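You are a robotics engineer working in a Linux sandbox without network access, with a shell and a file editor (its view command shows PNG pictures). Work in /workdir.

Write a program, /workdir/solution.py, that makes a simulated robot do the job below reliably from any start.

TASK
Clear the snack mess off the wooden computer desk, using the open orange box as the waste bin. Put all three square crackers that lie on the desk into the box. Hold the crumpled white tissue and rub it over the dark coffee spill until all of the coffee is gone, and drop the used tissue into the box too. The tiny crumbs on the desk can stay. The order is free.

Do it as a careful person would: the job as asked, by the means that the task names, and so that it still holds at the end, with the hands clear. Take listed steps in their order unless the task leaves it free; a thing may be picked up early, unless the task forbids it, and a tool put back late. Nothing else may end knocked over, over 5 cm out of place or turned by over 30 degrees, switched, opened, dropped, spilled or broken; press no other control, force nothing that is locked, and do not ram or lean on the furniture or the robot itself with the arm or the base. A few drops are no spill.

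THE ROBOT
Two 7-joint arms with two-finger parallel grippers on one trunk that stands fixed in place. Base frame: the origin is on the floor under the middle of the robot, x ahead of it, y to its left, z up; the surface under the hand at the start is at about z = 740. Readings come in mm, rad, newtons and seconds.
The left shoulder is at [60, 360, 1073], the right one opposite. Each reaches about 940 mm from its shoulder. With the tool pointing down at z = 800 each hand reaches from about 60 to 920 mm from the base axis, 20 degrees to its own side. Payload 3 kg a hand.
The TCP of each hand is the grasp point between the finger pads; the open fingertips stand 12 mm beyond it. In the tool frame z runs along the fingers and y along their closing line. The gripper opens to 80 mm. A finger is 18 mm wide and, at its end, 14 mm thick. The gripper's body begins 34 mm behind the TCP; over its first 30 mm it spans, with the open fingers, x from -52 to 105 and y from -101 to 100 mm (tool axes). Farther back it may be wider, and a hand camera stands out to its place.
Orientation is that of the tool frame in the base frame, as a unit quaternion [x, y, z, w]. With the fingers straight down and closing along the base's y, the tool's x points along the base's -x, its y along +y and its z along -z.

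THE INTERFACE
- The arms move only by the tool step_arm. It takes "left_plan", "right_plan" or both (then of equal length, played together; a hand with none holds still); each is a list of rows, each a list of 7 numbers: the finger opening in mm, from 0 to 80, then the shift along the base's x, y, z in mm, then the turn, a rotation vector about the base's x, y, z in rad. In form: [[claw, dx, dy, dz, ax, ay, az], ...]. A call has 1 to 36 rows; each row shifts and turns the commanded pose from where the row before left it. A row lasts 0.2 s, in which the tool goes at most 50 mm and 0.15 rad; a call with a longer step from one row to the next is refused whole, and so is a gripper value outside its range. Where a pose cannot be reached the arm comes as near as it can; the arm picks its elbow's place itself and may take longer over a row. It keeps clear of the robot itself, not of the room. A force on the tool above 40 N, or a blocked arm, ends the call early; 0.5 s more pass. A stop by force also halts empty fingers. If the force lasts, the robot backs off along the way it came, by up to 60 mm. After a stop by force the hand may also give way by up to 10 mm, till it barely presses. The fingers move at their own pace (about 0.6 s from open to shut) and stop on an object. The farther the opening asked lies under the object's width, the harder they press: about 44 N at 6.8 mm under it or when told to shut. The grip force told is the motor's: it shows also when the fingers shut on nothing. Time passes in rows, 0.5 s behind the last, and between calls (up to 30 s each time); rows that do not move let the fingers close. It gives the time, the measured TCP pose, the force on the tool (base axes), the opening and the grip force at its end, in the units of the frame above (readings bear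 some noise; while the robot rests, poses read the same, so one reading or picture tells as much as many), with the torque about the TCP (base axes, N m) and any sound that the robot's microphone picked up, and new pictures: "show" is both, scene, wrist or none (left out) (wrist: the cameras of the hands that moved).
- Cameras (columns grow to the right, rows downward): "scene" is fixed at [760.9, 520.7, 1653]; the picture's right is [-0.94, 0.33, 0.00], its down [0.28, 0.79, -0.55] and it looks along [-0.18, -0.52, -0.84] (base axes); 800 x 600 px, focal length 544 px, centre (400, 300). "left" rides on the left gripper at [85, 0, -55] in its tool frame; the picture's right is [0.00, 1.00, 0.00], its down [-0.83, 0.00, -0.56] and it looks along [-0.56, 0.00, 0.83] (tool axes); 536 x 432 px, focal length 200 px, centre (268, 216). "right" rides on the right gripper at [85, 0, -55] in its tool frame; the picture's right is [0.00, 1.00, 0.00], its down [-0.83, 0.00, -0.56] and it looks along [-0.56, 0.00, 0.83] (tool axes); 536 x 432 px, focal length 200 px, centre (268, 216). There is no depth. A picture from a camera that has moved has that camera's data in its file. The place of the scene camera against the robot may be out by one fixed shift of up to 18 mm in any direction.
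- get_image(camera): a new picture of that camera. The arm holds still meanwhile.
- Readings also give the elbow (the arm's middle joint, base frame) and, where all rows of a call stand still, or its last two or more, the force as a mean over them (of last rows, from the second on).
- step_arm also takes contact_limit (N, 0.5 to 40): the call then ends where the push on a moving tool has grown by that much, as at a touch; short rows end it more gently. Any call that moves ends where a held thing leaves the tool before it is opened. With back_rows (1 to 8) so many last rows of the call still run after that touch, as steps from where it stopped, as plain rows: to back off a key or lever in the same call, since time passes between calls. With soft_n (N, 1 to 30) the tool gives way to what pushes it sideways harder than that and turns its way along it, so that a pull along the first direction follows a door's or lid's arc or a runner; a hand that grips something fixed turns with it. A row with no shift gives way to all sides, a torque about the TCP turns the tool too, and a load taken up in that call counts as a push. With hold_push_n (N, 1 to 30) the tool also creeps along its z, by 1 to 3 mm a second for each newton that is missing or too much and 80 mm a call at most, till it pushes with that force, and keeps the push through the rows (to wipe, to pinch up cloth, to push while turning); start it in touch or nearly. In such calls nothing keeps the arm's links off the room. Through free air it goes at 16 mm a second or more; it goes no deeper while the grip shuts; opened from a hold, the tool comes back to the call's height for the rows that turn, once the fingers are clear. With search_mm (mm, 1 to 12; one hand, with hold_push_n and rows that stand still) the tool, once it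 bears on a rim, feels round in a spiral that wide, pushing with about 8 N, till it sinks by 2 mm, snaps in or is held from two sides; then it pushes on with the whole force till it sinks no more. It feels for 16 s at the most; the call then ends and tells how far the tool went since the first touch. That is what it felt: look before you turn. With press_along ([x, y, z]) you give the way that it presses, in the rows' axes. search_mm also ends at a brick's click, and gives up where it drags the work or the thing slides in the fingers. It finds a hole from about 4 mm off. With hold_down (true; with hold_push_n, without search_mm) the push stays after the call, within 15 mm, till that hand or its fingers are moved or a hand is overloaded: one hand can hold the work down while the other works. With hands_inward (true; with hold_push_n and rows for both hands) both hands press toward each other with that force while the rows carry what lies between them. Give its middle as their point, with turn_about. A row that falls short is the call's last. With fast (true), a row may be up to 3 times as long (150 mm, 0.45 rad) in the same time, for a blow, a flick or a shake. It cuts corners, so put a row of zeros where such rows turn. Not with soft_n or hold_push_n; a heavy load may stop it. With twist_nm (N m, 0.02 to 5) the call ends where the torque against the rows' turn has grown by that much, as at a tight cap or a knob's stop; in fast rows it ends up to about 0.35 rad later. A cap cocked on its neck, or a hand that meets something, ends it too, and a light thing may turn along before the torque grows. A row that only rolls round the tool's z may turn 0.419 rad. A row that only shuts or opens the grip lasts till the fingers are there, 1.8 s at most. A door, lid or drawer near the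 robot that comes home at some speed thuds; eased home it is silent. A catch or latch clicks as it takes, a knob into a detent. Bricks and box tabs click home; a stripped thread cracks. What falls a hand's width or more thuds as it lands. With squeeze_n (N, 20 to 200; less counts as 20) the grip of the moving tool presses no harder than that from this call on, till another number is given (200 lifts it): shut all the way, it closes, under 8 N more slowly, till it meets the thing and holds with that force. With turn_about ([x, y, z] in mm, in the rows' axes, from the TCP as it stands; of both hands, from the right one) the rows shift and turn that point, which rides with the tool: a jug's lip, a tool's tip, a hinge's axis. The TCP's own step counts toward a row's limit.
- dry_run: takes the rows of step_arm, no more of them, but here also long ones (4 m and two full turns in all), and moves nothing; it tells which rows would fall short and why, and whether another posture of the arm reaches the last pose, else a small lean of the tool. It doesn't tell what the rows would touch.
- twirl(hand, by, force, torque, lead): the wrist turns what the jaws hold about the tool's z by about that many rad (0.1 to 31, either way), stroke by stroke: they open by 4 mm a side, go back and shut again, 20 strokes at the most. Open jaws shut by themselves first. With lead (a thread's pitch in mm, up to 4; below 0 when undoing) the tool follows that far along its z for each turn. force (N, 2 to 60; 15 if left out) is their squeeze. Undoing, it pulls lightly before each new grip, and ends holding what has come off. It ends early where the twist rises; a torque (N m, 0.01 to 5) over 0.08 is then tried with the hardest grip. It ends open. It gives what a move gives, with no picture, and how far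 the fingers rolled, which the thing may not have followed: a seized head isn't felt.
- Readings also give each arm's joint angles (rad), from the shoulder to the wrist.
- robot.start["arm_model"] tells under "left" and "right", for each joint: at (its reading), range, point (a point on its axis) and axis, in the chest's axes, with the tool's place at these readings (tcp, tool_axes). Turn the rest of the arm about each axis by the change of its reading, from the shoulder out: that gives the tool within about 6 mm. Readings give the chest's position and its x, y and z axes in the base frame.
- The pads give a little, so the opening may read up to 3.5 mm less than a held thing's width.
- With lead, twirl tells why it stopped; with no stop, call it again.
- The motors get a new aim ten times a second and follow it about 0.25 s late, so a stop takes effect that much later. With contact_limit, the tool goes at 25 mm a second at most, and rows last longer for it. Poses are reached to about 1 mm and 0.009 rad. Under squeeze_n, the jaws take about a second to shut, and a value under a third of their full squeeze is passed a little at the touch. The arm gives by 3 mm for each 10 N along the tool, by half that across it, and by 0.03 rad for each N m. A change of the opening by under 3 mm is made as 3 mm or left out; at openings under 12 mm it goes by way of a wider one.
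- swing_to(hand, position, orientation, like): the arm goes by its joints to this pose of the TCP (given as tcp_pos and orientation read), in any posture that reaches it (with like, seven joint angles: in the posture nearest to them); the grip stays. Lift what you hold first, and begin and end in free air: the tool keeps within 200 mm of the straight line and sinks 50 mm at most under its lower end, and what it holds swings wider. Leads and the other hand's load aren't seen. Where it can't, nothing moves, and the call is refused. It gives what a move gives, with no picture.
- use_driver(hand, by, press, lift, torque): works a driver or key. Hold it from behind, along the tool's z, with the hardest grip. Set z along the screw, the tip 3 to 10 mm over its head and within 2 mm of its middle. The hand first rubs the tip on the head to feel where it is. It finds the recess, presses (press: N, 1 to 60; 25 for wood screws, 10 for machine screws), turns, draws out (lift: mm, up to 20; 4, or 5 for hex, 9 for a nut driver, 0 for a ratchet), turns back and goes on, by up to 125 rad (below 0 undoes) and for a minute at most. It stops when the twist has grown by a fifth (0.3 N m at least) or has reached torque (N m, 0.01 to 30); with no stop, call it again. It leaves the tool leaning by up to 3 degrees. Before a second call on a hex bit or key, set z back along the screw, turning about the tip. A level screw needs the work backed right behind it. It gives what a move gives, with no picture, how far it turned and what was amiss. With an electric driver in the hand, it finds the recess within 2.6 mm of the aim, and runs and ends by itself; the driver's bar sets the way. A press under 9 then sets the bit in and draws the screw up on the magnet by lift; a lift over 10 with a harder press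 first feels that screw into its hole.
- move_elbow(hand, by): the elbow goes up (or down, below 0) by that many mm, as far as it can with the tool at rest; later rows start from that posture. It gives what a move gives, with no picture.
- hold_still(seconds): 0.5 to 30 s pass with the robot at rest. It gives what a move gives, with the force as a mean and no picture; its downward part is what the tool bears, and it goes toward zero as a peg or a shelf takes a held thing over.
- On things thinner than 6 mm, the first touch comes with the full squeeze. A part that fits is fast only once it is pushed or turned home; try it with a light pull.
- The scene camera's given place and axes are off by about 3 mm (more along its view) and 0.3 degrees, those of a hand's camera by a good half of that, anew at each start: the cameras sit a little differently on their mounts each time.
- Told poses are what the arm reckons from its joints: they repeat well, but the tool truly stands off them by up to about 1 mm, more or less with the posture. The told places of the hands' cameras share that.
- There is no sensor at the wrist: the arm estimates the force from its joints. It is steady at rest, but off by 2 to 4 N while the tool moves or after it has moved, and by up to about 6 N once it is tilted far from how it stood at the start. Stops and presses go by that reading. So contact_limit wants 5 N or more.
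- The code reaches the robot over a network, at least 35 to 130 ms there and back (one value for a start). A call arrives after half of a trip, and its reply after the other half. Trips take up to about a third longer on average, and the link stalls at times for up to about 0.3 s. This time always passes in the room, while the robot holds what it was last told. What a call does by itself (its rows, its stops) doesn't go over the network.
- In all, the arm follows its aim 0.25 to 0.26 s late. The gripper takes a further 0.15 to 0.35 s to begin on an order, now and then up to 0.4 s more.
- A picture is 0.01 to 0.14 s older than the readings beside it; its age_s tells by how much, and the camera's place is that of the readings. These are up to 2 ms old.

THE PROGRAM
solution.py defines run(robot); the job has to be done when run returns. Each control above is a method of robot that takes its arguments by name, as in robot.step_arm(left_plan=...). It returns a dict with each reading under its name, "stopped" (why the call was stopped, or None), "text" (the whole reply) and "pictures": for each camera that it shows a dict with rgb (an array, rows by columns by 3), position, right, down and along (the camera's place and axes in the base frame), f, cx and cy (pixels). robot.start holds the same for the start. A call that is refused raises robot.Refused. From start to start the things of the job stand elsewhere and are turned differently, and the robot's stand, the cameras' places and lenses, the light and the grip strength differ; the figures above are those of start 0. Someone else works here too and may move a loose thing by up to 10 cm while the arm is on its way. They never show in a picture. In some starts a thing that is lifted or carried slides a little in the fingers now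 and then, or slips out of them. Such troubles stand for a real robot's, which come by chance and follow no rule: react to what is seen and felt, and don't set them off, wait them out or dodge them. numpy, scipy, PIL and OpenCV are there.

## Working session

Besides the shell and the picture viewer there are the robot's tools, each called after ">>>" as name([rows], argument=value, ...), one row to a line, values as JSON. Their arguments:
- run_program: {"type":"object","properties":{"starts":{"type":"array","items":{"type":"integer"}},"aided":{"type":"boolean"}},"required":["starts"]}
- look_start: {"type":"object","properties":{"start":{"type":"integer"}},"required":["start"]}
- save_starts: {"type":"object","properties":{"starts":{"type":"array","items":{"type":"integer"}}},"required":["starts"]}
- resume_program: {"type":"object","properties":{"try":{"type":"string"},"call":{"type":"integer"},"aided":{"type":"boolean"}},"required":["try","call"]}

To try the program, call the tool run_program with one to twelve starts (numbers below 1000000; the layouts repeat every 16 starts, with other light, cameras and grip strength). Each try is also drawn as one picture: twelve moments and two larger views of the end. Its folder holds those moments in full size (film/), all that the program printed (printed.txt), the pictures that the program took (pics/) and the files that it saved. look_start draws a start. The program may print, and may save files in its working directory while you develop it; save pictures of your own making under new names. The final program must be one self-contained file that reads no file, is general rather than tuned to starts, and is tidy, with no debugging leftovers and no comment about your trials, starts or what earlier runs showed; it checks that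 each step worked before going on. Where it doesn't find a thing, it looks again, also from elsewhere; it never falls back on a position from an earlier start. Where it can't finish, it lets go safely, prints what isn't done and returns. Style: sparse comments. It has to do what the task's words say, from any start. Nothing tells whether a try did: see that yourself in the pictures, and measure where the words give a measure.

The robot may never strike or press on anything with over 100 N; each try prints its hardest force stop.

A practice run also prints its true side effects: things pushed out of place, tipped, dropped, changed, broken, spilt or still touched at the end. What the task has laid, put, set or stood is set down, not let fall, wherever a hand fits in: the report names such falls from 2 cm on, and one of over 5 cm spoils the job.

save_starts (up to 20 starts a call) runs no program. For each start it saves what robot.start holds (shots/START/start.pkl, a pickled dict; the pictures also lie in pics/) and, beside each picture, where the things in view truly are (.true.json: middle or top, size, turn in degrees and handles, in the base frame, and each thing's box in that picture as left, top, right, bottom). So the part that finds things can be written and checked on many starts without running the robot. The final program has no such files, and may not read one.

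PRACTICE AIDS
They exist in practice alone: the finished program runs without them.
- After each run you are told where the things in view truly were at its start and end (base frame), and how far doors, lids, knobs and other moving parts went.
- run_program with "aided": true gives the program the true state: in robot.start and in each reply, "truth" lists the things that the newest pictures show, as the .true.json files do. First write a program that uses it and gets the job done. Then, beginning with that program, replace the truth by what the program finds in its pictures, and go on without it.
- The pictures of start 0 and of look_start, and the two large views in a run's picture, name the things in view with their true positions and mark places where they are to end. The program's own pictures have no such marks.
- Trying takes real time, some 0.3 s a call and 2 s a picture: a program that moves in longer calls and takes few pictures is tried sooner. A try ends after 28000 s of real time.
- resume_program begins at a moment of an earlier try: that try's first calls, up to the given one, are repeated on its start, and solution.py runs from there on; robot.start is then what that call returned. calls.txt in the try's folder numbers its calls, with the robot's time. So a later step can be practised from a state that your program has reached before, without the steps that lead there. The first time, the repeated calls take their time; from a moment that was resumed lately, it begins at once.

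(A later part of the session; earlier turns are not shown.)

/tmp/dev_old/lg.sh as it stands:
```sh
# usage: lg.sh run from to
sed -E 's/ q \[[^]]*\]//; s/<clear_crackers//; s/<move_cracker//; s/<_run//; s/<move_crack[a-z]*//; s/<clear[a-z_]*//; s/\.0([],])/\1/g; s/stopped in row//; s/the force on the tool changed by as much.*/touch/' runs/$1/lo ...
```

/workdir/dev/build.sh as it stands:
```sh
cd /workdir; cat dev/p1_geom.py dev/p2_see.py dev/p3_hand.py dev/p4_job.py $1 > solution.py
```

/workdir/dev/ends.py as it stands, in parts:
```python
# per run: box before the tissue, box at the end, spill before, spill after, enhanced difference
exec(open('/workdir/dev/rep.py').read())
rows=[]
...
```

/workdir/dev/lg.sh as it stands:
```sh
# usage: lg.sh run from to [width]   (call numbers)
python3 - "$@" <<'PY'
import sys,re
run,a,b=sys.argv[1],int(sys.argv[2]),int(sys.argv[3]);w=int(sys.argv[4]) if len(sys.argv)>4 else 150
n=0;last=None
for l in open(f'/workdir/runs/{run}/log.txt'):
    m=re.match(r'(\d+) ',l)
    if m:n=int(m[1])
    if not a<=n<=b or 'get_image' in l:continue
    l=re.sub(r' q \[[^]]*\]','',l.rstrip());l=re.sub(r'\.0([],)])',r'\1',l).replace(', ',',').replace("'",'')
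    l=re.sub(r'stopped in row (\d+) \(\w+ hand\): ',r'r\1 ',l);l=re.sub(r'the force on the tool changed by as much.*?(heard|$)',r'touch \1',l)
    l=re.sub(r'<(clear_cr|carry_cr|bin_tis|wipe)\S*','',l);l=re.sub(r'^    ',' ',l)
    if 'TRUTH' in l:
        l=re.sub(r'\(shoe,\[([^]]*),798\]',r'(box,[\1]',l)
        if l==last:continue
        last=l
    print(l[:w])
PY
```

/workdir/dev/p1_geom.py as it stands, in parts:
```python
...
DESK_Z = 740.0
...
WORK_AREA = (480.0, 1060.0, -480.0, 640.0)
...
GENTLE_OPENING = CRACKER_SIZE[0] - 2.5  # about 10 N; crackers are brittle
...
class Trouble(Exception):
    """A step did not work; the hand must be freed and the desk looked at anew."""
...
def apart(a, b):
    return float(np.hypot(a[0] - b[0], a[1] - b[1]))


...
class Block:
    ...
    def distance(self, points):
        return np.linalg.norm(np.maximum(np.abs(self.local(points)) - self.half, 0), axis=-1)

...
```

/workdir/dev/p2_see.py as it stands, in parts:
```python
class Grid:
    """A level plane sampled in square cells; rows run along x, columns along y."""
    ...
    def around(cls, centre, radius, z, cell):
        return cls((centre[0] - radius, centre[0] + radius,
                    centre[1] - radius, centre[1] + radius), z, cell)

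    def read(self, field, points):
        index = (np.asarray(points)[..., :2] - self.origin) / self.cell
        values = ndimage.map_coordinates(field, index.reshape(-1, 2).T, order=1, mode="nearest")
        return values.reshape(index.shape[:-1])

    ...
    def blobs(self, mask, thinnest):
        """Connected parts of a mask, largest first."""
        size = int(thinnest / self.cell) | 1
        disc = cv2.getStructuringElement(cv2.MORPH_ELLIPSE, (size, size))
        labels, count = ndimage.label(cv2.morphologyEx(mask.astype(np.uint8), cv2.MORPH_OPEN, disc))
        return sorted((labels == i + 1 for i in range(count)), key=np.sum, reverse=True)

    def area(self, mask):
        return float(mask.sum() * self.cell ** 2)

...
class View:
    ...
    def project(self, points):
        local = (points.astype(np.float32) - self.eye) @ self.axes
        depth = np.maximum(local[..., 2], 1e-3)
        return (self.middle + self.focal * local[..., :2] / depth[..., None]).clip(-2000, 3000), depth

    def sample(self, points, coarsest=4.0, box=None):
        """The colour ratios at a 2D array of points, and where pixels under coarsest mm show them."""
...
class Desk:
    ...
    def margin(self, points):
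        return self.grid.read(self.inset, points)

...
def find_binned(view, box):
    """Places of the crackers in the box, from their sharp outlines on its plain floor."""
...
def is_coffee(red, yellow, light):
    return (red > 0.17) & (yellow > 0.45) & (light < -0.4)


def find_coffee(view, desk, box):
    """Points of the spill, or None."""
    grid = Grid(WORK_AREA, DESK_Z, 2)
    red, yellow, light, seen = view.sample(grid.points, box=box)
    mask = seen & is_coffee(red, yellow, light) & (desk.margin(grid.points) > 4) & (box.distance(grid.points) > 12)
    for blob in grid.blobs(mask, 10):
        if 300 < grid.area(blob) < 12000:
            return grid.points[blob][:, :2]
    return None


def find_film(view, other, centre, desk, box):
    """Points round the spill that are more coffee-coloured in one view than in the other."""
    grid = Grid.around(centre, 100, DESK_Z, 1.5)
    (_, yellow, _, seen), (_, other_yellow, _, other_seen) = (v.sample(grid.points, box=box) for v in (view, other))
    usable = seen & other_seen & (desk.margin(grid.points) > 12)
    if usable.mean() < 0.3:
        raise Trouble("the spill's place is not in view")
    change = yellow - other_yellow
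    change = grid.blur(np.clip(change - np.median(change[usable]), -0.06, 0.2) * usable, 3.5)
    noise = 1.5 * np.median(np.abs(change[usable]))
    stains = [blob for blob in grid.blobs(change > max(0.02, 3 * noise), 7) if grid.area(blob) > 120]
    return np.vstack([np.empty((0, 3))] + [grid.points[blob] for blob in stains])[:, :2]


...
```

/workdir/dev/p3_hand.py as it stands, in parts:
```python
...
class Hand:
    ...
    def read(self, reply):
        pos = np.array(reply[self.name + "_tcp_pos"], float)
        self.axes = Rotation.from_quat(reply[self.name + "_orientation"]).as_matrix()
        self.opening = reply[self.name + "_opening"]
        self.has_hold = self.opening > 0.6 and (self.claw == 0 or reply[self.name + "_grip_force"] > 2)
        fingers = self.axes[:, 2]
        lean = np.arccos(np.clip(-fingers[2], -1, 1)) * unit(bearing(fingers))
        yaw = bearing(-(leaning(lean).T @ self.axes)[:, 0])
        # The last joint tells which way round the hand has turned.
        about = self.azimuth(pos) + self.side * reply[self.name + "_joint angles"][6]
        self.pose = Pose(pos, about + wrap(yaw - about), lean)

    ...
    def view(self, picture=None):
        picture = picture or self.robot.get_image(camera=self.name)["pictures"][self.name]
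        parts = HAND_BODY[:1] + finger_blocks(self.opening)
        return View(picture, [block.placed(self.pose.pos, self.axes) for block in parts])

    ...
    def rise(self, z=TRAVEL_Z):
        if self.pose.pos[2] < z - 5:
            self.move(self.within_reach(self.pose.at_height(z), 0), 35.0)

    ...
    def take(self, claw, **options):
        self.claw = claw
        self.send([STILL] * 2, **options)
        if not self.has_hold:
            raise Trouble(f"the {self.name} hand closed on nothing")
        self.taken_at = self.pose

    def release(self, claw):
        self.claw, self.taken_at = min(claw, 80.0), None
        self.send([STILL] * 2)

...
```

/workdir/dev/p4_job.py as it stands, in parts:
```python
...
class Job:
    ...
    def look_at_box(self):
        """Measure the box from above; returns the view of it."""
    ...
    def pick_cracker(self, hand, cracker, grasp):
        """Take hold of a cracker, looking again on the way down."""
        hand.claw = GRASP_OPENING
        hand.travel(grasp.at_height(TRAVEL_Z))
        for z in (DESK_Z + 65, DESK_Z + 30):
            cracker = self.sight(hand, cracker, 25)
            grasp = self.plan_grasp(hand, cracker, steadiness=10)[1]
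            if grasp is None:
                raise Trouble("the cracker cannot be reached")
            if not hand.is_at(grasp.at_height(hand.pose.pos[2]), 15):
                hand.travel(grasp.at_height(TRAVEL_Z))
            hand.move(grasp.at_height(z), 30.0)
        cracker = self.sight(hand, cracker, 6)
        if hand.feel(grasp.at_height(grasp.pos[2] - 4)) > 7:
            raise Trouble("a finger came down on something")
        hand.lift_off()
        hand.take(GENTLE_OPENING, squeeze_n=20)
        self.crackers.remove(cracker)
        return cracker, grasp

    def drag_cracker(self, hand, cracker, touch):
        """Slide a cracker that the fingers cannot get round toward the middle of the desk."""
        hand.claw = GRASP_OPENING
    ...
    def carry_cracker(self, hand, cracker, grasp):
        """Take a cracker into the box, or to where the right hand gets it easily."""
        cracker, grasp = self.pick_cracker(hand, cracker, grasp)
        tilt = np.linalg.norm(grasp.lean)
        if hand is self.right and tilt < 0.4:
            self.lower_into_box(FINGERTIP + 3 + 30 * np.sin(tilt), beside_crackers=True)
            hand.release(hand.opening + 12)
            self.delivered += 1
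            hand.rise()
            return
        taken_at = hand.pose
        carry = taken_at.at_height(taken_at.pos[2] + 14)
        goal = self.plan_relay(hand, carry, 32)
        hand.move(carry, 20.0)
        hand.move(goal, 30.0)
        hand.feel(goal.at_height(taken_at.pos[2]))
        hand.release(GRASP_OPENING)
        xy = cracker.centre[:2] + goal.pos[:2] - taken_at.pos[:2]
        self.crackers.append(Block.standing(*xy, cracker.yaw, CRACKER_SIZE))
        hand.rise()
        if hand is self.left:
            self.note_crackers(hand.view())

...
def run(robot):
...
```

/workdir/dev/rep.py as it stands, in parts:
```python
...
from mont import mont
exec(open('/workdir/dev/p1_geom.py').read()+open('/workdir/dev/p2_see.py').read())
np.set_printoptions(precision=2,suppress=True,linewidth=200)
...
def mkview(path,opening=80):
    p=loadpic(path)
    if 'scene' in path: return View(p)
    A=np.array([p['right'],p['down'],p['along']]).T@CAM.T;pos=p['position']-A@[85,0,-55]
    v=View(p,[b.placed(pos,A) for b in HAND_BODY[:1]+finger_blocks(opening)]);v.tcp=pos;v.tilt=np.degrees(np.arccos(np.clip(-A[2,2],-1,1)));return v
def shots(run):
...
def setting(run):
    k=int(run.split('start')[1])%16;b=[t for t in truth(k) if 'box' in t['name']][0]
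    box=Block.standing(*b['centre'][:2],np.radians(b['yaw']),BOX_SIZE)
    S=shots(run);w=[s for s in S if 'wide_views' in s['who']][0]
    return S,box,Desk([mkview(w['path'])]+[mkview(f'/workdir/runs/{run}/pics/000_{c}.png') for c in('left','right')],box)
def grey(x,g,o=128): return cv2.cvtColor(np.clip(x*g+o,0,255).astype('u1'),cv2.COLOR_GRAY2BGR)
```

View /tmp/a.png

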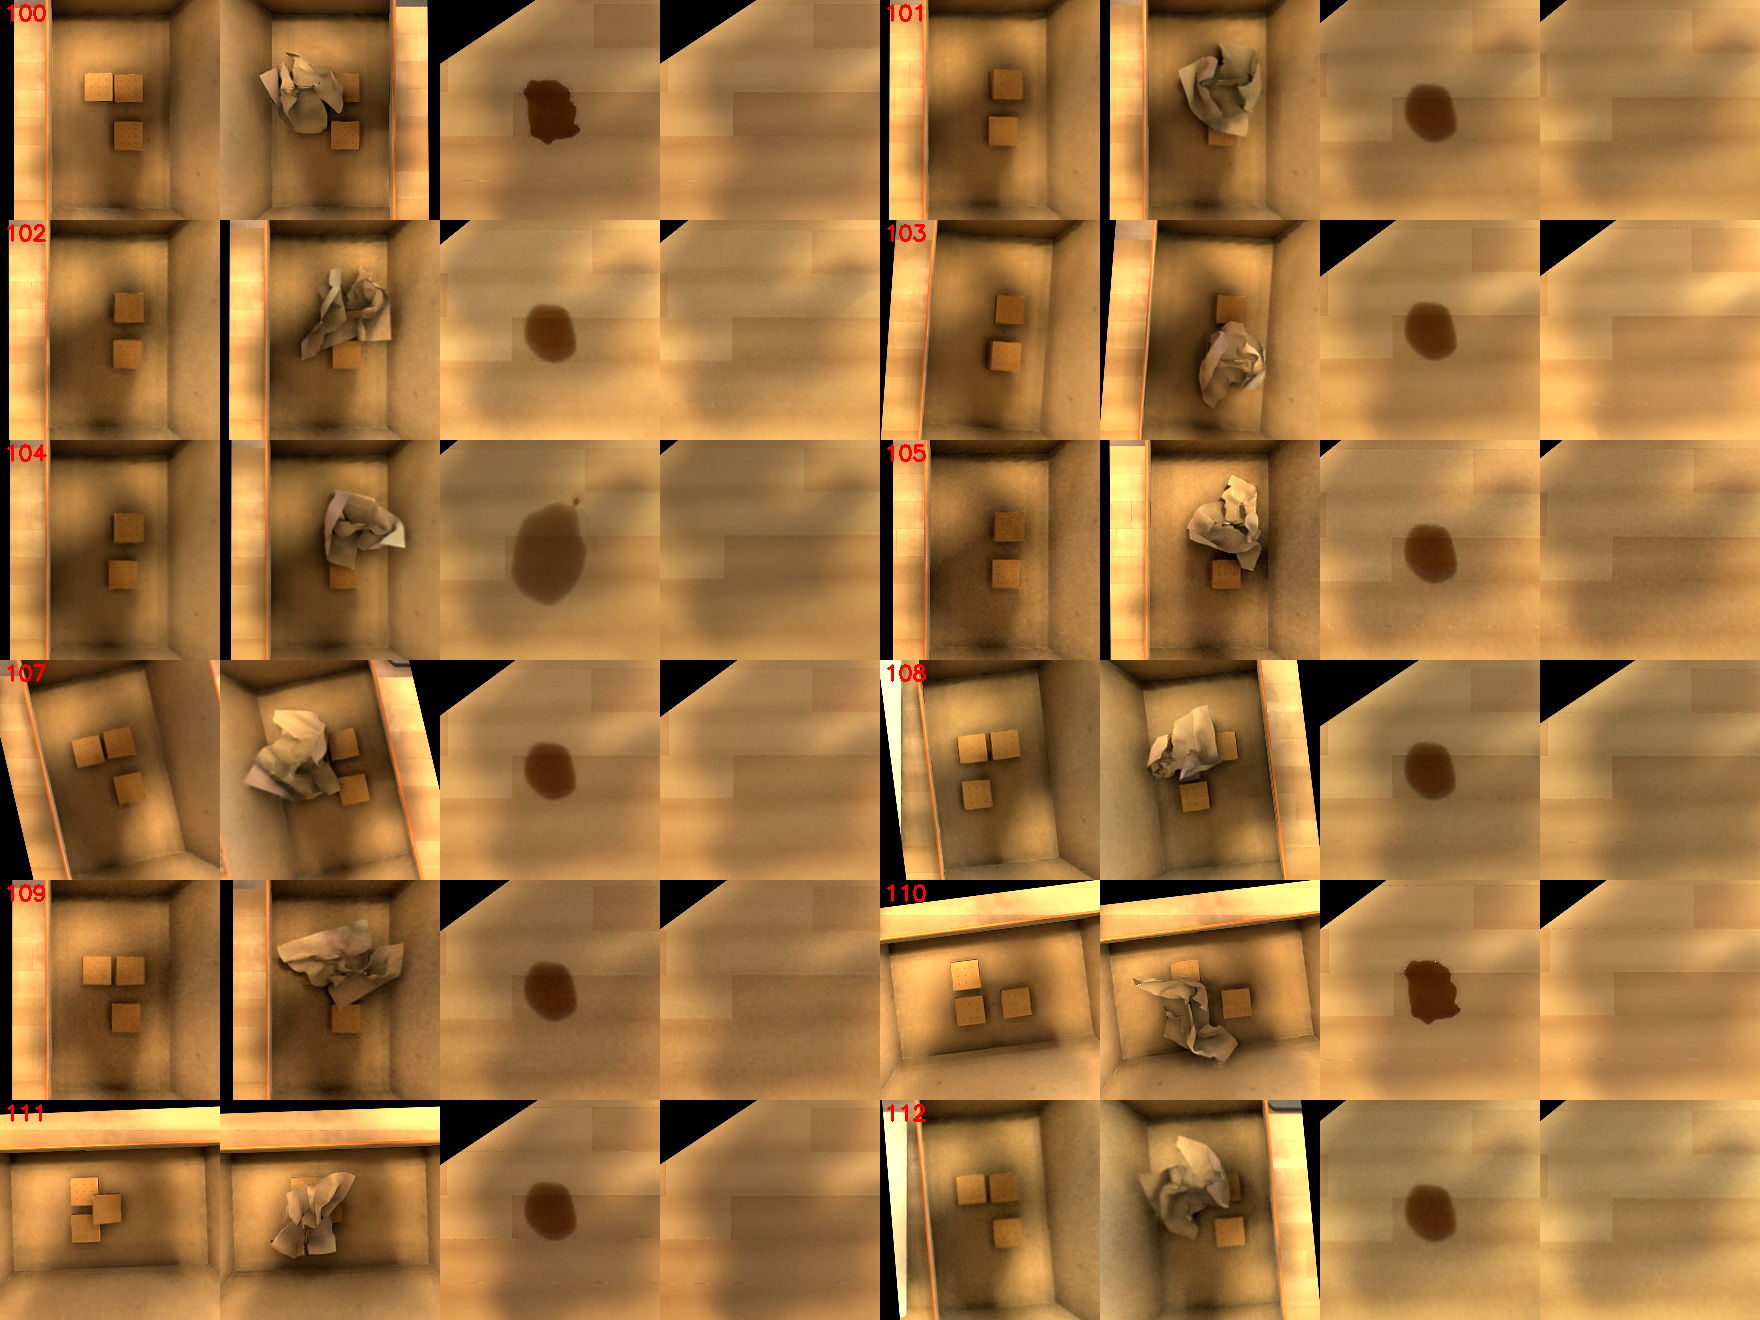

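```bash
cd /workdir; sh dev/lg.sh 016_start104 1 48 170 | grep -v "make_room\|move<rise"; echo; grep -n -B6 -A8 "lost what" runs/016_start111/log.txt | sed -e 's/ q \[[^]]*\]//' -e 's/^[0-9]*[-:]//' | grep -v get_image | cut -c1-190
```

```text
2 t4.5 R [756.6,-149.5,990.8] o 80.0 0.1 f [0.6,-1.2,1.3] move<travel<look_at_box<survey
 find_box (756.1,-151.3,0)
5 t9.5 L [669.9,219.7,1020.4] o 80.0 0.1 f [-0.2,-1,1.8] move<travel<wide_views<survey
 find_coffee (array([712.,164.]),array([770.,214.]))
 find_clean_tissue (array([716.1,379.7]),28988)
 find_crackers [(659.6,129.9,2),(870.1,186,15),(784.9,47.7,76)]
8 t15.6 R [660.2,130.2,896.6] o 66.0 0.0 f [0.5,-2.3,1.7] move<travel<pick_cracker
 find_crackers [(659.7,130.7,4),(784.8,49,77),(870.1,187,15)]
10 t17.7 R [660.2,130.4,805.2] o 66.0 0.0 f [1.1,-1.2,1.6] move<pick_cracker
 find_crackers [(660.4,130.7,3),(863.5,184.9,11)]
12 t19.6 R [659.8,131.2,769.2] o 66.0 0.0 f [0.9,-0.3,1.5] move<pick_cracker
 find_crackers [(660.4,130.7,3)]
14 t23.0 R [661.2,130.2,752.7] o 66.0 0.3 f [0.8,-0.2,2.2] feel<pick_cracker STOP r11 touch 
15 t23.8 R [660.9,130.4,753.9] o 66.0 0.1 f [0,-0.5,0.7] move<lift_off<pick_cracker
16 t25.7 R [661.1,130.4,754.3] o 43.6 10.7 f [0.7,-1.4,1.4] take<pick_cracker
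18 t30.2 R [756,-151.3,991.2] o 43.6 10.4 f [-0.4,-1.7,0.9] move<travel<look_at_box<lower_into_box
 find_box (756.5,-152.5,0)
 find_binned []
20 t31.5 R [720.3,-125.6,991.2] o 43.6 10.8 f [0.1,-1.4,2.1] move<lower_into_box
21 t32.9 R [721.5,-125.5,895.4] o 43.6 10.7 f [1.6,-2,0.9] move<lower_into_box
22 t40.5 R [720.6,-125.1,758.7] o 43.6 11.1 f [1.6,-1.3,2.6] feel<lower_into_box
23 t41.9 R [720.3,-125.3,757.9] o 55.6 0.1 f [1.5,-1.8,0.9] release
26 t49.1 L [870.2,186.6,896.8] o 66.0 0.1 f [-1.7,-0.7,1.2] move<travel<pick_cracker
 find_crackers [(869.1,186.4,15)]
28 t51.1 L [868.9,187.4,804.6] o 66.0 0.0 f [-1.3,1.7,2.8] move<pick_cracker
 find_crackers [(869.1,186.3,15)]
30 t52.8 L [869.2,186,770.3] o 66.0 0.1 f [-1.1,-0.6,1.1] move<pick_cracker
 find_crackers [(868.9,186.3,15)]
32 t56.7 L [868.5,185.9,754.9] o 66.0 0.2 f [-1.2,-1.9,2.2] feel<pick_cracker STOP r12 touch 
33 t57.5 L [868.4,186.2,755.9] o 66.0 0.1 f [-0.2,-2.1,-0.3] move<lift_off<pick_cracker
34 t59.9 L [868.4,186.2,755.9] o 43.6 10.7 f [0,-2.1,-0.6] take<pick_cracker
35 t60.7 L [868.4,186.3,769.2] o 43.6 11.0 f [0.9,-1.1,1] move
36 t63.0 L [674.7,94.7,771.4] o 43.6 10.2 f [-1.3,0.8,2.2] move
37 t66.0 L [674.1,95.7,755.8] o 43.6 10.7 f [-0.7,-1.3,4.3] feel
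38 t67.3 L [674.1,95.7,755.8] o 65.6 0.2 f [-0.7,-1.3,4] release
 find_crackers [(674.5,96.2,15),(784.4,48.1,75)]
42 t75.1 R [674.9,96.6,895.5] o 65.6 0.0 f [-0.1,-1.7,0.4] move<travel<pick_cracker
 find_crackers [(675.5,97.2,15),(785.4,49.3,75)]
44 t77.1 R [676.1,97.4,805.6] o 65.6 0.1 f [-1.3,-1.5,0.7] move<pick_cracker
 find_crackers [(680.8,104.4,15)]
46 t78.8 R [680,103.8,770.2] o 65.6 0.1 f [1.9,-0.3,1.4] move<pick_cracker
 find_crackers []
48 t82.2 R [681.5,105.1,752.5] o 65.6 0.0 f [1.1,-1,2.6] feel<pick_cracker STOP r11 touch 

66 t118.5 R [651.8, 46.8, 752.7] o 66.4 0.1 f [-0.3, -0.1, 1.3] feel<pick_cracker<carry_cracker<clear_crackers STOP stopped in row 12 (right hand): the force on the tool changed by as much a
67 t119.3 R [651.8, 46.9, 753.8] o 66.4 0.1 f [-0.4, -0.3, 1.2] move<lift_off<pick_cracker<carry_cracker<clear_crackers 
68 t121.5 R [651.8, 46.9, 753.8] o 43.6 10.9 f [-0.4, -0.3, 1.3] take<pick_cracker<carry_cracker<clear_crackers 
69 t123.1 R [651.1, 46.7, 895.3] o 43.6 10.9 f [-0.4, 0.4, -0.2] move<rise<travel<look_at_box<lower_into_box<carry_cracker<clear_cracke 
70 t124.7 R [731.8, -99.1, 947.8] o 40.6 0.2 f [-0.6, -1.2, -0.2] move<travel<look_at_box<lower_into_box<carry_cracker<clear_crackers STOP stopped in row 5 (right hand): the held thing left 
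71 t125.8 R [731.8, -98.9, 947.7] o 40.6 0.0 f [-0.6, -1.1, -0.1] move<travel<look_at_box<lower_into_box<carry_cracker<clear_crackers 
   PRINT Trying again: the right hand lost what it held.
72 t127.4 R [731.8, -98.9, 947.7] o 65.5 0.0 f [-0.6, -1.1, 0.0] release<get_clear<free_hands 
73 t130.0 R [519.7, -400.3, 1019.4] o 65.5 0.2 f [-0.3, 0.1, 1.2] move<travel<make_room<clear_crackers 
74 t133.7 L [860.6, 28.4, 896.6] o 65.8 0.1 f [-1.7, 0.4, 0.1] move<travel<pick_cracker<carry_cracker<clear_crackers 
    find_crackers [(866.4, 17.0, 41)]
76 t136.5 L [858.5, 24.1, 804.9] o 65.8 0.1 f [-1.4, 0.8, -0.8] move<pick_cracker<carry_cracker<clear_crackers 
    find_crackers [(866.9, 17.5, 41)]
-
138 t240.8 R [651.1, 26.3, 752.9] o 65.5 0.1 f [-0.4, -0.3, 0.2] feel<pick_cracker<carry_cracker<clear_crackers STOP stopped in row 12 (right hand): the force on the tool changed by as much 
139 t241.6 R [650.7, 25.5, 753.9] o 65.5 0.0 f [-0.4, 0.5, -0.1] move<lift_off<pick_cracker<carry_cracker<clear_crackers 
140 t243.3 R [650.7, 25.5, 754.0] o 43.7 7.6 f [-0.6, 0.4, 0.2] take<pick_cracker<carry_cracker<clear_crackers 
141 t244.9 R [650.8, 25.3, 895.7] o 43.7 7.4 f [-0.9, -0.6, -0.4] move<rise<travel<look_at_box<lower_into_box<carry_cracker<clear_cracke 
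142 t247.3 R [799.5, -224.3, 991.2] o 41.5 0.2 f [-1.4, 0.0, -0.9] move<travel<look_at_box<lower_into_box<carry_cracker<clear_crackers STOP stopped in row 7 (right hand): the held thing left
143 t248.4 R [799.3, -224.4, 991.3] o 41.5 0.1 f [-1.2, -0.1, -0.8] move<travel<look_at_box<lower_into_box<carry_cracker<clear_crackers 
   PRINT Trying again: the right hand lost what it held.
144 t249.8 R [799.3, -224.4, 991.3] o 65.5 0.1 f [-1.2, 0.0, -0.8] release<get_clear<free_hands 
    find_box (800.2, -224.2, 92)
    find_binned [[799.0, -227.0], [829.0, -260.0], [772.0, -262.0]]
146 t252.6 R [519.3, -399.7, 1020.0] o 65.5 0.1 f [-0.8, 0.2, 0.1] move<travel<make_room<pinch_tissue<wipe 
147 t254.4 L [718.0, 280.0, 925.8] o 59.8 0.0 f [-0.4, -0.1, -0.6] move<travel<pinch_tissue<wipe 
    find_clean_tissue (array([717.5, 279.9]), 27988)
```

```bash
cd /workdir; grep -n -B6 -A14 "lost what" runs/016_start112/log.txt | sed -e 's/ q \[[^]]*\]//' -e 's/^[0-9]*[-:]//' | grep -v get_image | cut -c1-190; echo; grep -h "heard" runs/016_*/log.txt | sed -e 's/ q \[[^]]*\]//' | cut -c1-60,200-400 | head -20; grep -c heard runs/016_*/log.txt; echo; grep -h "take<pick" runs/016_*/log.txt | awk '{for(i=1;i<=NF;i++) if($i=="o") printf "%s/%s ", $(i+1), $(i+2)}'
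```

```text
    find_box (745.2, -212.7, 5)
    find_binned [[712.0, -240.0], [709.0, -190.0]]
87 t143.7 R [777.7, -183.7, 991.8] o 43.5 6.4 f [0.0, -0.7, 0.1] move<lower_into_box<carry_cracker<clear_crackers 
88 t145.6 R [779.6, -182.5, 894.8] o 43.4 6.4 f [-0.3, -0.4, -0.2] move<lower_into_box<carry_cracker<clear_crackers 
89 t152.5 R [778.8, -183.2, 765.1] o 41.6 0.1 f [0.5, -0.7, 0.4] feel<lower_into_box<carry_cracker<clear_crackers STOP stopped in row 11 (right hand): the held thing left the tool; the comma
90 t153.7 R [778.9, -183.1, 765.2] o 41.6 0.1 f [0.6, -0.5, 0.1] feel<lower_into_box<carry_cracker<clear_crackers 
   PRINT Trying again: the right hand lost what it held.
91 t155.2 R [778.9, -183.2, 765.2] o 65.7 0.1 f [0.6, -0.6, 0.1] release<get_clear<free_hands 
92 t156.6 R [778.8, -183.0, 895.4] o 65.7 0.1 f [-0.9, 0.4, -0.7] move<rise<get_clear<free_hands 
93 t157.8 R [745.1, -212.8, 991.4] o 65.7 0.1 f [0.9, 0.7, -1.1] move<travel<look_at_box<clear_crackers 
    find_box (745.3, -212.6, 5)
    find_binned [[711.0, -240.0], [709.0, -190.0], [778.0, -183.0]]
95 t161.3 R [519.6, -399.6, 1020.6] o 65.7 0.1 f [-0.5, -0.9, -0.6] move<travel<make_room<pinch_tissue<wipe 
96 t162.9 L [715.9, 379.0, 925.4] o 59.5 0.1 f [0.7, 0.3, 2.0] move<travel<pinch_tissue<wipe 
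    find_clean_tissue (array([714.5, 381.6]), 28320)
98 t164.5 L [716.5, 380.3, 785.1] o 59.5 0.0 f [-0.5, 0.4, 0.0] move<pinch_tissue<wipe 
    find_clean_tissue (array([703.4, 386.1]), 22924)
100 t168.1 L [716.2, 380.1, 754.2] o 59.5 0.1 f [0.5, 1.9, 1.4] feel<pinch_tissue<wipe STOP stopped in row 11 (left hand): the force on the tool changed by as much as was asked; the commande

70 t124.7 R [731.8, -99.1, 947.8] o 40.6 0.2 f [-0.6, -1.2,  the commanded pose is now the measured one heard: thud
142 t247.3 R [799.5, -224.3, 991.2] o 41.5 0.2 f [-1.4, 0.0,; the commanded pose is now the measured one heard: thud
runs/016_start100/log.txt:0
runs/016_start101/log.txt:0
runs/016_start102/log.txt:0
runs/016_start103/log.txt:0
runs/016_start104/log.txt:0
runs/016_start105/log.txt:0
runs/016_start107/log.txt:0
runs/016_start108/log.txt:0
runs/016_start109/log.txt:0
runs/016_start110/log.txt:0
runs/016_start111/log.txt:2
runs/016_start112/log.txt:0

43.6/9.0 43.6/10.6 43.6/11.5 43.5/13.5 43.5/12.7 43.5/13.1 43.5/12.5 43.7/4.0 44.0/3.8 43.7/4.6 43.7/4.2 43.7/4.8 43.5/12.8 43.5/10.1 43.5/12.3 43.5/12.2 43.6/10.7 43.6/10.7 41.6/0.1 43.6/11.4 43.6/11.5 44.8/17.8 43.6/11.1 43.8/4.9 43.8/6.0 43.8/5.1 43.8/5.2 43.8/4.9 43.7/8.8 43.7/7.9 43.7/8.4 43.7/7.8 43.7/8.2 43.7/5.6 43.7/5.8 43.7/7.3 43.7/5.5 43.7/6.0 43.7/7.7 43.7/6.1 43.7/6.5 43.7/6.0 43.7/6.1 43.5/10.0 43.7/6.4 43.6/10.0 43.6/11.3 43.7/7.1 43.6/10.9 43.7/10.2 43.7/7.6 43.7/7.3 43.7/7.6 43.8/6.2 43.7/6.1 43.8/5.9 43.7/7.1 43.7/6.9 
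```

```bash
cd /workdir; sh dev/lg.sh 016_start104 48 112 170 | grep -v "make_room\|move<rise\|lower_into"; echo;  sh dev/lg.sh 016_start111 90 125 170 | grep -v "make_room\|move<rise\|lower_into"
```

```text
48 t82.2 R [681.5,105.1,752.5] o 65.6 0.0 f [1.1,-1,2.6] feel<pick_cracker STOP r11 touch 
49 t83.0 R [681.2,104.4,753.7] o 65.6 0.0 f [1.4,-1.1,1.3] move<lift_off<pick_cracker
50 t85.1 R [681.2,104.6,753.6] o 41.6 0.1 f [1.3,-1.1,1.3] take<pick_cracker
   PRINT Trying again: the right hand closed on nothing.
51 t86.5 R [681.2,104.6,753.6] o 65.6 0.0 f [1.3,-1,1.3] release<get_clear<free_hands
54 t95.2 L [785.1,50.5,895.6] o 65.6 0.0 f [-0.5,0.6,1] move<travel<pick_cracker
 find_crackers [(785.7,49.1,75)]
56 t97.2 L [786.4,49,805.1] o 65.6 0.0 f [-1.4,0,1.8] move<pick_cracker
 find_crackers [(785.3,49.7,75)]
58 t99.0 L [785,49.7,769.2] o 65.6 0.0 f [-0.7,0.7,0.4] move<pick_cracker
 find_crackers [(784.9,48.8,75)]
60 t102.6 L [785.7,49.4,754.4] o 65.6 0.1 f [-1.9,0.2,0.9] feel<pick_cracker STOP r12 touch 
61 t103.4 L [785.7,49.4,755.6] o 65.6 0.2 f [-2.3,-0.2,1.2] move<lift_off<pick_cracker
62 t105.5 L [785.8,49.4,755.8] o 43.6 11.4 f [-2.2,0,1] take<pick_cracker
63 t106.3 L [785.1,49.6,769] o 43.6 11.3 f [-0.1,0,-0.2] move
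64 t107.7 L [689.2,64.8,770.7] o 43.6 12.0 f [-0.9,-1.6,2.6] move
65 t110.5 L [689,64.6,755.8] o 43.6 11.5 f [-1,-0.4,3.2] feel
66 t111.8 L [689,64.6,755.7] o 65.6 0.1 f [-0.9,-0.4,2.1] release
 find_crackers [(689.4,61.8,82)]
70 t120.9 R [690,68.5,895.8] o 65.6 0.0 f [0.7,-1.3,1.3] move<travel<pick_cracker
 find_crackers [(688.5,62.1,82),(743.1,176.3,85)]
72 t122.9 R [690.1,67.8,805.4] o 65.6 0.1 f [1,-1.8,1.1] move<pick_cracker
 find_crackers [(688.4,61.6,82),(731.7,176.9,85)]
74 t124.5 R [688.8,67.7,770.4] o 65.6 0.0 f [0.7,-2.5,0.7] move<pick_cracker
 find_crackers [(688.3,61.4,82)]
76 t128.2 R [689.2,68,753] o 65.6 0.0 f [0.8,-2.1,1.9] feel<pick_cracker STOP r12 touch 
77 t129.0 R [689.2,68.1,753.9] o 65.6 0.1 f [1.1,-1.9,2.6] move<lift_off<pick_cracker
78 t131.2 R [689,67.7,754.1] o 43.6 11.5 f [0.7,-1.5,0.6] take<pick_cracker
 find_box (755.7,-152,0)
 find_binned [[721,-126]]
85 t148.0 R [791.6,-125.3,759.4] o 55.6 0.0 f [1.8,-0.5,1.2] release
88 t154.9 L [721.7,177.6,896] o 65.6 0.1 f [0.4,-1.6,0.4] move<travel<pick_cracker
 find_crackers [(731.2,175.8,85)]
90 t156.9 L [720.1,177.4,804.8] o 65.6 0.1 f [-0.4,1.1,1.5] move<pick_cracker
 find_crackers [(731,176.5,85)]
92 t158.6 L [719.9,177.4,769.8] o 65.6 0.0 f [1.3,-0.3,-2.4] move<pick_cracker
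 find_crackers [(731.4,176.5,85)]
94 t162.0 L [720.4,177.5,754.2] o 65.6 0.1 f [2.2,-1.2,1] feel<pick_cracker STOP r11 touch 
95 t162.8 L [720.5,177.6,755.5] o 65.6 0.1 f [1,-1.2,1.4] move<lift_off<pick_cracker
96 t164.8 L [720.5,177.7,755.6] o 44.8 17.8 f [0.9,-1.1,1.3] take<pick_cracker
97 t165.6 L [720.6,177.8,768.8] o 44.8 17.4 f [-0.9,-1.9,0.1] move
98 t167.0 L [658.9,109.8,770.8] o 44.8 17.5 f [-0.5,0,0] move
99 t170.2 L [659,110.3,755.8] o 44.8 17.3 f [1.3,-1,1.7] feel STOP r12 touch 
100 t171.5 L [659,110.3,755.8] o 66.0 0.1 f [1.4,-0.8,1.5] release
 find_crackers [(670,109.4,85),(718,198.6,17)]
104 t179.6 R [669.8,110,896.3] o 65.6 0.1 f [-0.7,-3.3,0.9] move<travel<pick_cracker
 find_crackers [(670.1,109.6,85),(716.4,199.6,19)]
106 t181.7 R [669.8,109.9,805.1] o 65.6 0.1 f [-0.1,-1.7,1.9] move<pick_cracker
 find_crackers [(670.1,109.6,85)]
108 t183.3 R [670.5,108.5,770] o 65.6 0.1 f [0.8,-1.6,2.3] move<pick_cracker
 find_crackers [(670.7,109.7,85)]
110 t187.2 R [670,110.1,752.1] o 65.6 0.1 f [0.6,-1,0.5] feel<pick_cracker STOP r12 touch 
111 t187.9 R [670,109.9,753.4] o 65.6 0.1 f [1,-1.1,-0.8] move<lift_off<pick_cracker
112 t189.9 R [669.9,109.9,753.2] o 43.6 11.1 f [1.1,-1.1,-0.8] take<pick_cracker

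90 t159.8 R [666.9,37.8,896.4] o 65.5 0.1 f [0.3,-0.9,0.6] move<travel<pick_cracker
 find_crackers [(662.5,41.7,55),(714.7,-34.1,83)]
92 t161.8 R [662.5,41.4,806] o 65.5 0.0 f [-1.1,0.1,-0.1] move<pick_cracker
 find_crackers [(664.3,40.6,55),(717.9,-37.4,-4)]
94 t163.5 R [664.3,40.3,769.9] o 65.5 0.2 f [-1.6,-0.7,0.3] move<pick_cracker
 find_crackers [(664.8,40.4,54),(718.5,-34.5,90)]
96 t167.3 R [664.2,40.7,752.8] o 65.5 0.0 f [-0.7,-1.3,1.2] feel<pick_cracker STOP r12 touch 
97 t168.1 R [664.4,40.7,753.7] o 65.5 0.0 f [-1,-0.8,0] move<lift_off<pick_cracker
98 t169.9 R [664.3,40.6,753.6] o 43.7 7.6 f [-0.9,-0.9,0] take<pick_cracker
 find_box (799.4,-224.3,92)
 find_binned [[826,-260]]
105 t189.1 R [773.7,-260.8,762.9] o 55.4 0.0 f [0.3,-0.7,0.3] release
108 t199.9 L [714.3,-28.9,896.7] o 65.8 0.1 f [-1.3,1.3,-0.7] move<travel<pick_cracker
 find_crackers [(715.1,-39.8,-5)]
110 t201.9 L [716.2,-28.4,805.5] o 65.8 0.0 f [-1.5,0.6,0.3] move<pick_cracker
 find_crackers [(715.8,-38.5,90)]
112 t203.5 L [715.9,-32.8,770] o 65.8 0.0 f [-0.9,1,-0.3] move<pick_cracker
 find_crackers [(717.5,-31.2,85)]
   PRINT Trying again: the cracker is not where it was.
115 t206.9 R [520.7,-398.8,1020.2] o 65.5 0.1 f [0.2,-0.4,-0.8] release<get_clear<free_hands
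116 t208.2 L [718.5,-25.2,896.6] o 65.8 0.0 f [-1.1,0.6,0.3] move<travel<pick_cracker
 find_crackers [(715.2,-38.7,-6)]
118 t210.3 L [716.8,-27.9,805.2] o 65.8 0.1 f [-0.8,1,0] move<pick_cracker
 find_crackers [(715.4,-38.1,89)]
120 t211.9 L [715.6,-27.3,769.9] o 65.8 0.0 f [-0.8,0.8,-0.4] move<pick_cracker
 find_crackers []
122 t215.7 L [715.5,-26.8,755] o 65.8 0.0 f [-0.8,0.6,0.7] feel<pick_cracker STOP r12 touch 
123 t216.5 L [715.2,-26.8,755.9] o 65.8 0.1 f [-0.9,0.6,0.5] move<lift_off<pick_cracker
124 t218.5 L [715.3,-26.8,756] o 43.7 7.3 f [-1,0.7,0.7] take<pick_cracker
125 t219.3 L [715,-26.6,769.4] o 43.7 7.9 f [-0.6,0.4,0.6] move
```

```bash
cd /workdir; cat > /tmp/v.py <<'E'
exec(open('/workdir/dev/rep.py').read())
S=shots('016_start104');print([(s['n'],s['who'][5:13]) for s in S if s['n']>85])
g=Grid.around((715,160),130,740,0.7)
ims=[];ys=[]
sp=[s['n'] for s in S if 'spill' in s['who']]
for s in S:
    if s['n'] in (89,105,sp[1],sp[-1]):
        v=mkview(s['path'],s['op']);px,_=v.project(g.points)
        im=cv2.convertScaleAbs(cv2.remap(cv2.imread(s['path']),px,None,cv2.INTER_LINEAR),alpha=1.3)
        cv2.putText(im,str(s['n']),(5,25),0,0.8,(0,0,255),2);ims.append(im);ys.append(grey(v.sample(g.points)[1],500))
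cv2.imwrite('/tmp/a.png',np.vstack([np.hstack(ims),np.hstack(ys)]))
E
python3 /tmp/v.py; grep "find_coffee\|find_film" runs/016_start104/log.txt
```

```text
[(89, 'sight<pi'), (91, 'sight<pi'), (93, 'sight<pi'), (102, 'carry_cr'), (105, 'sight<pi'), (107, 'sight<pi'), (109, 'sight<pi'), (115, 'look_at_'), (123, 'sight<pi'), (127, 'look_at_'), (130, 'pinch_ti'), (132, 'pinch_ti'), (139, 'look_at_'), (141, 'look_at_'), (150, 'look_at_'), (162, 'look_at_'), (172, 'look_at_'), (174, 'look_at_'), (180, 'lay_tiss'), (183, 'pinch_ti'), (185, 'pinch_ti'), (192, 'look_at_'), (199, 'look_at_')]
    find_coffee (array([712., 164.]), array([770., 214.]))
    find_coffee (array([722., 182.]), array([756., 214.]))
    find_film (1620, array([678.8, 141.1]), array([785.3, 240.1]))
    find_film (6118, array([684.8, 157.6]), array([791.3, 234.1]))
    find_film 0
    find_film (7927, array([680.3, 142.6]), array([791.3, 238.6]))
    find_film 0
    find_film 0
    find_coffee None
```

View /tmp/a.png

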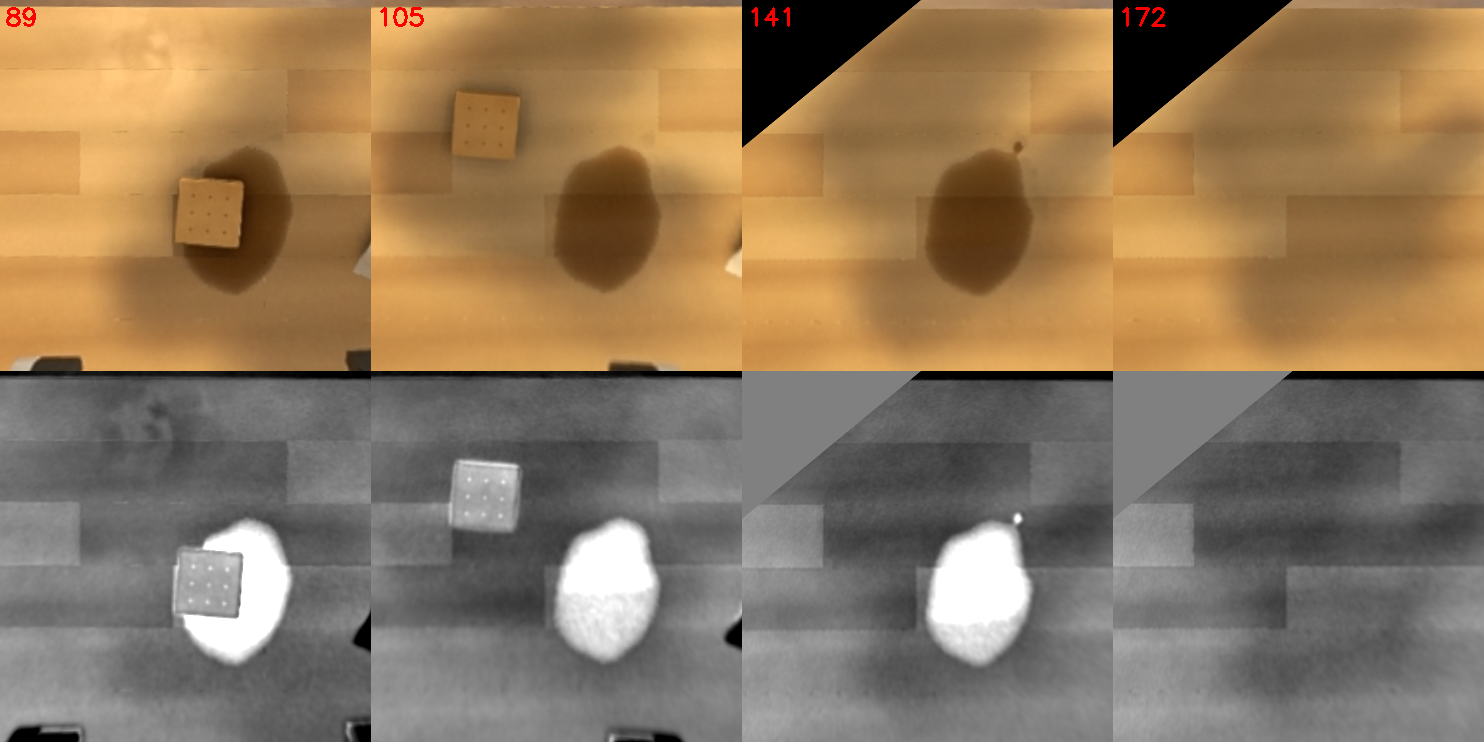

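```bash
cd /workdir; python3 - <<'E'
def sub(path,a,b):
    s=open(path).read();assert s.count(a)==1,(path,a,s.count(a));open(path,'w').write(s.replace(a,b))
P2,P3,P4,P9=['dev/p2_see.py','dev/p3_hand.py','dev/p4_job.py','dev/p9_log.py']
s=open(P2).read();a=s.index('def find_coffee');b=s.index('def find_film')
s=s[:a]+'''def find_coffee(view, desk, box):
    """Points of the spill, a dark brown core with thinner coffee round it, or None."""
    grid = Grid(WORK_AREA, DESK_Z, 2)
    red, yellow, light, seen = view.sample(grid.points, box=box)
    seen &= (desk.margin(grid.points) > 4) & (box.distance(grid.points) > 12)
    for blob in grid.blobs(seen & (yellow > 0.2) & (light < -0.3), 14):
        if grid.area(blob) < 16000 and grid.area(blob & is_coffee(red, yellow, light)) > 300:
            return grid.points[blob][:, :2]
    return None


'''+s[b:]
open(P2,'w').write(s)
sub(P3,'''        self.opening = reply[self.name + "_opening"]
        self.has_hold = self.opening > 0.6 and (self.claw == 0 or reply[self.name + "_grip_force"] > 2)''',
'''        self.opening, self.squeeze = reply[self.name + "_opening"], reply[self.name + "_grip_force"]
        self.has_hold = self.opening > 0.6 and (self.claw == 0 or self.squeeze > 1.5)''')
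sub(P4,'''        hand.take(GENTLE_OPENING, squeeze_n=20)
''','''        hand.take(GENTLE_OPENING, squeeze_n=20)
        if hand.squeeze > 15:
            width = hand.opening
            hand.release(width + 5)
            hand.take(width - 1.6)
''')
sub(P4,'''            hand.release(hand.opening + 12)
            self.delivered += 1
            hand.rise()
            return
''','''            hand.release(hand.opening + 12)
            place = hand.pose.pos
            if all(apart(place, seen) > 30 for seen in find_binned(self.look_at_box(), self.box)):
                raise Trouble("the cracker is not seen where it was set down")
            self.delivered += 1
            return
''')
E
cat > /tmp/v.py <<'E'
exec(open('/workdir/dev/rep.py').read())
from multiprocessing import Pool
def one(run):
    S,box,desk=setting(run);out=[];n=0
    for s in S:
        if 'spill' in s['who']: n+=1
        if not any(w in s['who'] for w in('wide_views','pinch','lay_','spill')): continue
        f=find_coffee(mkview(s['path'],s['op']),desk,box)
        out.append(('*' if 'spill' in s['who'] else '')+('.' if f is None else '%dx%d'%tuple(np.ptp(f,axis=0))))
    return run[9:]+' '+' '.join(out)
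cv2.setNumThreads(1)
print('\n'.join(Pool(4).map(one,[r.split('/')[-1] for r in sorted(glob.glob('/workdir/runs/01[36]_*'))])))
E
python3 /tmp/v.py | cut -c1-200; sh dev/lg.sh 016_start100 5 40 150 | grep "find_cr\|PRINT"; cat dev/t_plan.py | head -30
```

```text
1 54x46 54x48 . *50x46 *46x46 *. *. *. . . .
10 60x54 54x48 . *52x46 *54x46 *. *. *. . . . . . .
15 60x50 60x52 54x46 52x46 52x46 54x48 52x46 54x46 52x42 56x48 54x46 . *52x48 *50x48 *. *. *. . . . . . . . . . . . . . 34x38
2 54x48 54x46 . *52x48 *52x48 *. *. *. . . . . . . . . .
3 60x52 62x50 . *62x52 *62x52 *. *. *. . . .
45 58x50 52x44 . *54x48 *54x48 *. *. *. . . . . . . . . . . . . . . . .
100 60x50 58x50 . *60x50 *60x50 *. *. *. *. . . .
101 58x50 54x48 . *52x48 *52x48 *. *. *. . . . . .
102 60x52 54x48 . *50x48 *50x48 *. *. *. . . .
103 60x52 54x48 . *52x46 *52x48 *. *. *. . . .
104 60x50 . . *70x66 *70x64 *. *. *. . . .
105 62x52 54x48 . *50x48 *52x48 *. *. *. . . .
107 60x52 54x48 . *52x46 *52x46 *. *. *. . . .
108 58x50 52x46 . *50x46 *52x46 *. *. *. . . .
109 58x50 52x46 . *52x48 *50x48 *. *. *. . . . .
110 60x52 60x48 . *60x50 *60x52 *. *. *. . . .
111 58x48 52x46 . *52x48 *50x48 *. *. *. . . .
112 60x50 54x46 . *48x46 *50x46 *. *. *. . . .
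 find_crackers [(646.5,2,40),(637.2,-82,29),(735.3,-60.1,70)]
 find_crackers [(635,-81.3,30),(645,3.2,41),(732.2,-70.2,70)]
 find_crackers [(635,-81.9,29),(645.2,3.1,41),(732.5,-70.5,68)]
 find_crackers [(635.3,-82,29),(645.4,3.5,41),(737.5,-59.8,69)]
 find_crackers [(633.9,-84.4,29),(734.2,-61.9,70)]
 find_crackers [(634.8,-86.1,29),(736.6,-63.4,69)]
 find_crackers [(635,-86.1,29),(736.6,-63.1,70)]
import sys,time,types;sys.path.insert(0,'dev')
from u import *
exec(open('solution.py').read())
np.set_printoptions(precision=0,suppress=True,linewidth=200)
for k in range(16):
    s=start(k);T=truth(k);J=Job(types.SimpleNamespace(start=s))
    b=[t for t in T if 'box' in t['name']][0];J.box=Block.standing(*b['centre'][:2],np.radians(b['yaw']),BOX_SIZE)
    V=[h.view(s['pictures'][h.name]) for h in(J.left,J.right)];J.desk=Desk(V,J.box);J.coffee=find_coffee(V[0],J.desk,J.box)
    J.crackers=[Block.standing(*t['centre'][:2],np.radians(t['yaw']),CRACKER_SIZE) for t in T if t['name']=='cracker']
    t0=time.time();o=f'{k} '
    for c in J.crackers:
        P=[(J.plan_grasp(h,c),h) for h in(J.right,J.left)];(cost,g),h=min(P,key=lambda p:p[0][0]+3*(p[1] is J.left))
        if g is None:o+=' NONE';continue
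        o+=f"| {h.name[0]} c{cost:.1f} yaw{np.degrees(g.yaw):.0f} sk{np.degrees(wrap(g.yaw-c.yaw,np.pi/2)):.0f} t{np.degrees(g.lean@unit(g.yaw)):.0f} o{apart(g.pos,c.centre):.0f} sl{h.slack(g):.0f} "
    e=J.plan_entry();print(o,'| entry',e.pos,round(np.degrees(e.yaw)),round(J.right.slack(e)),'%.1fs'%(time.time()-t0))
```

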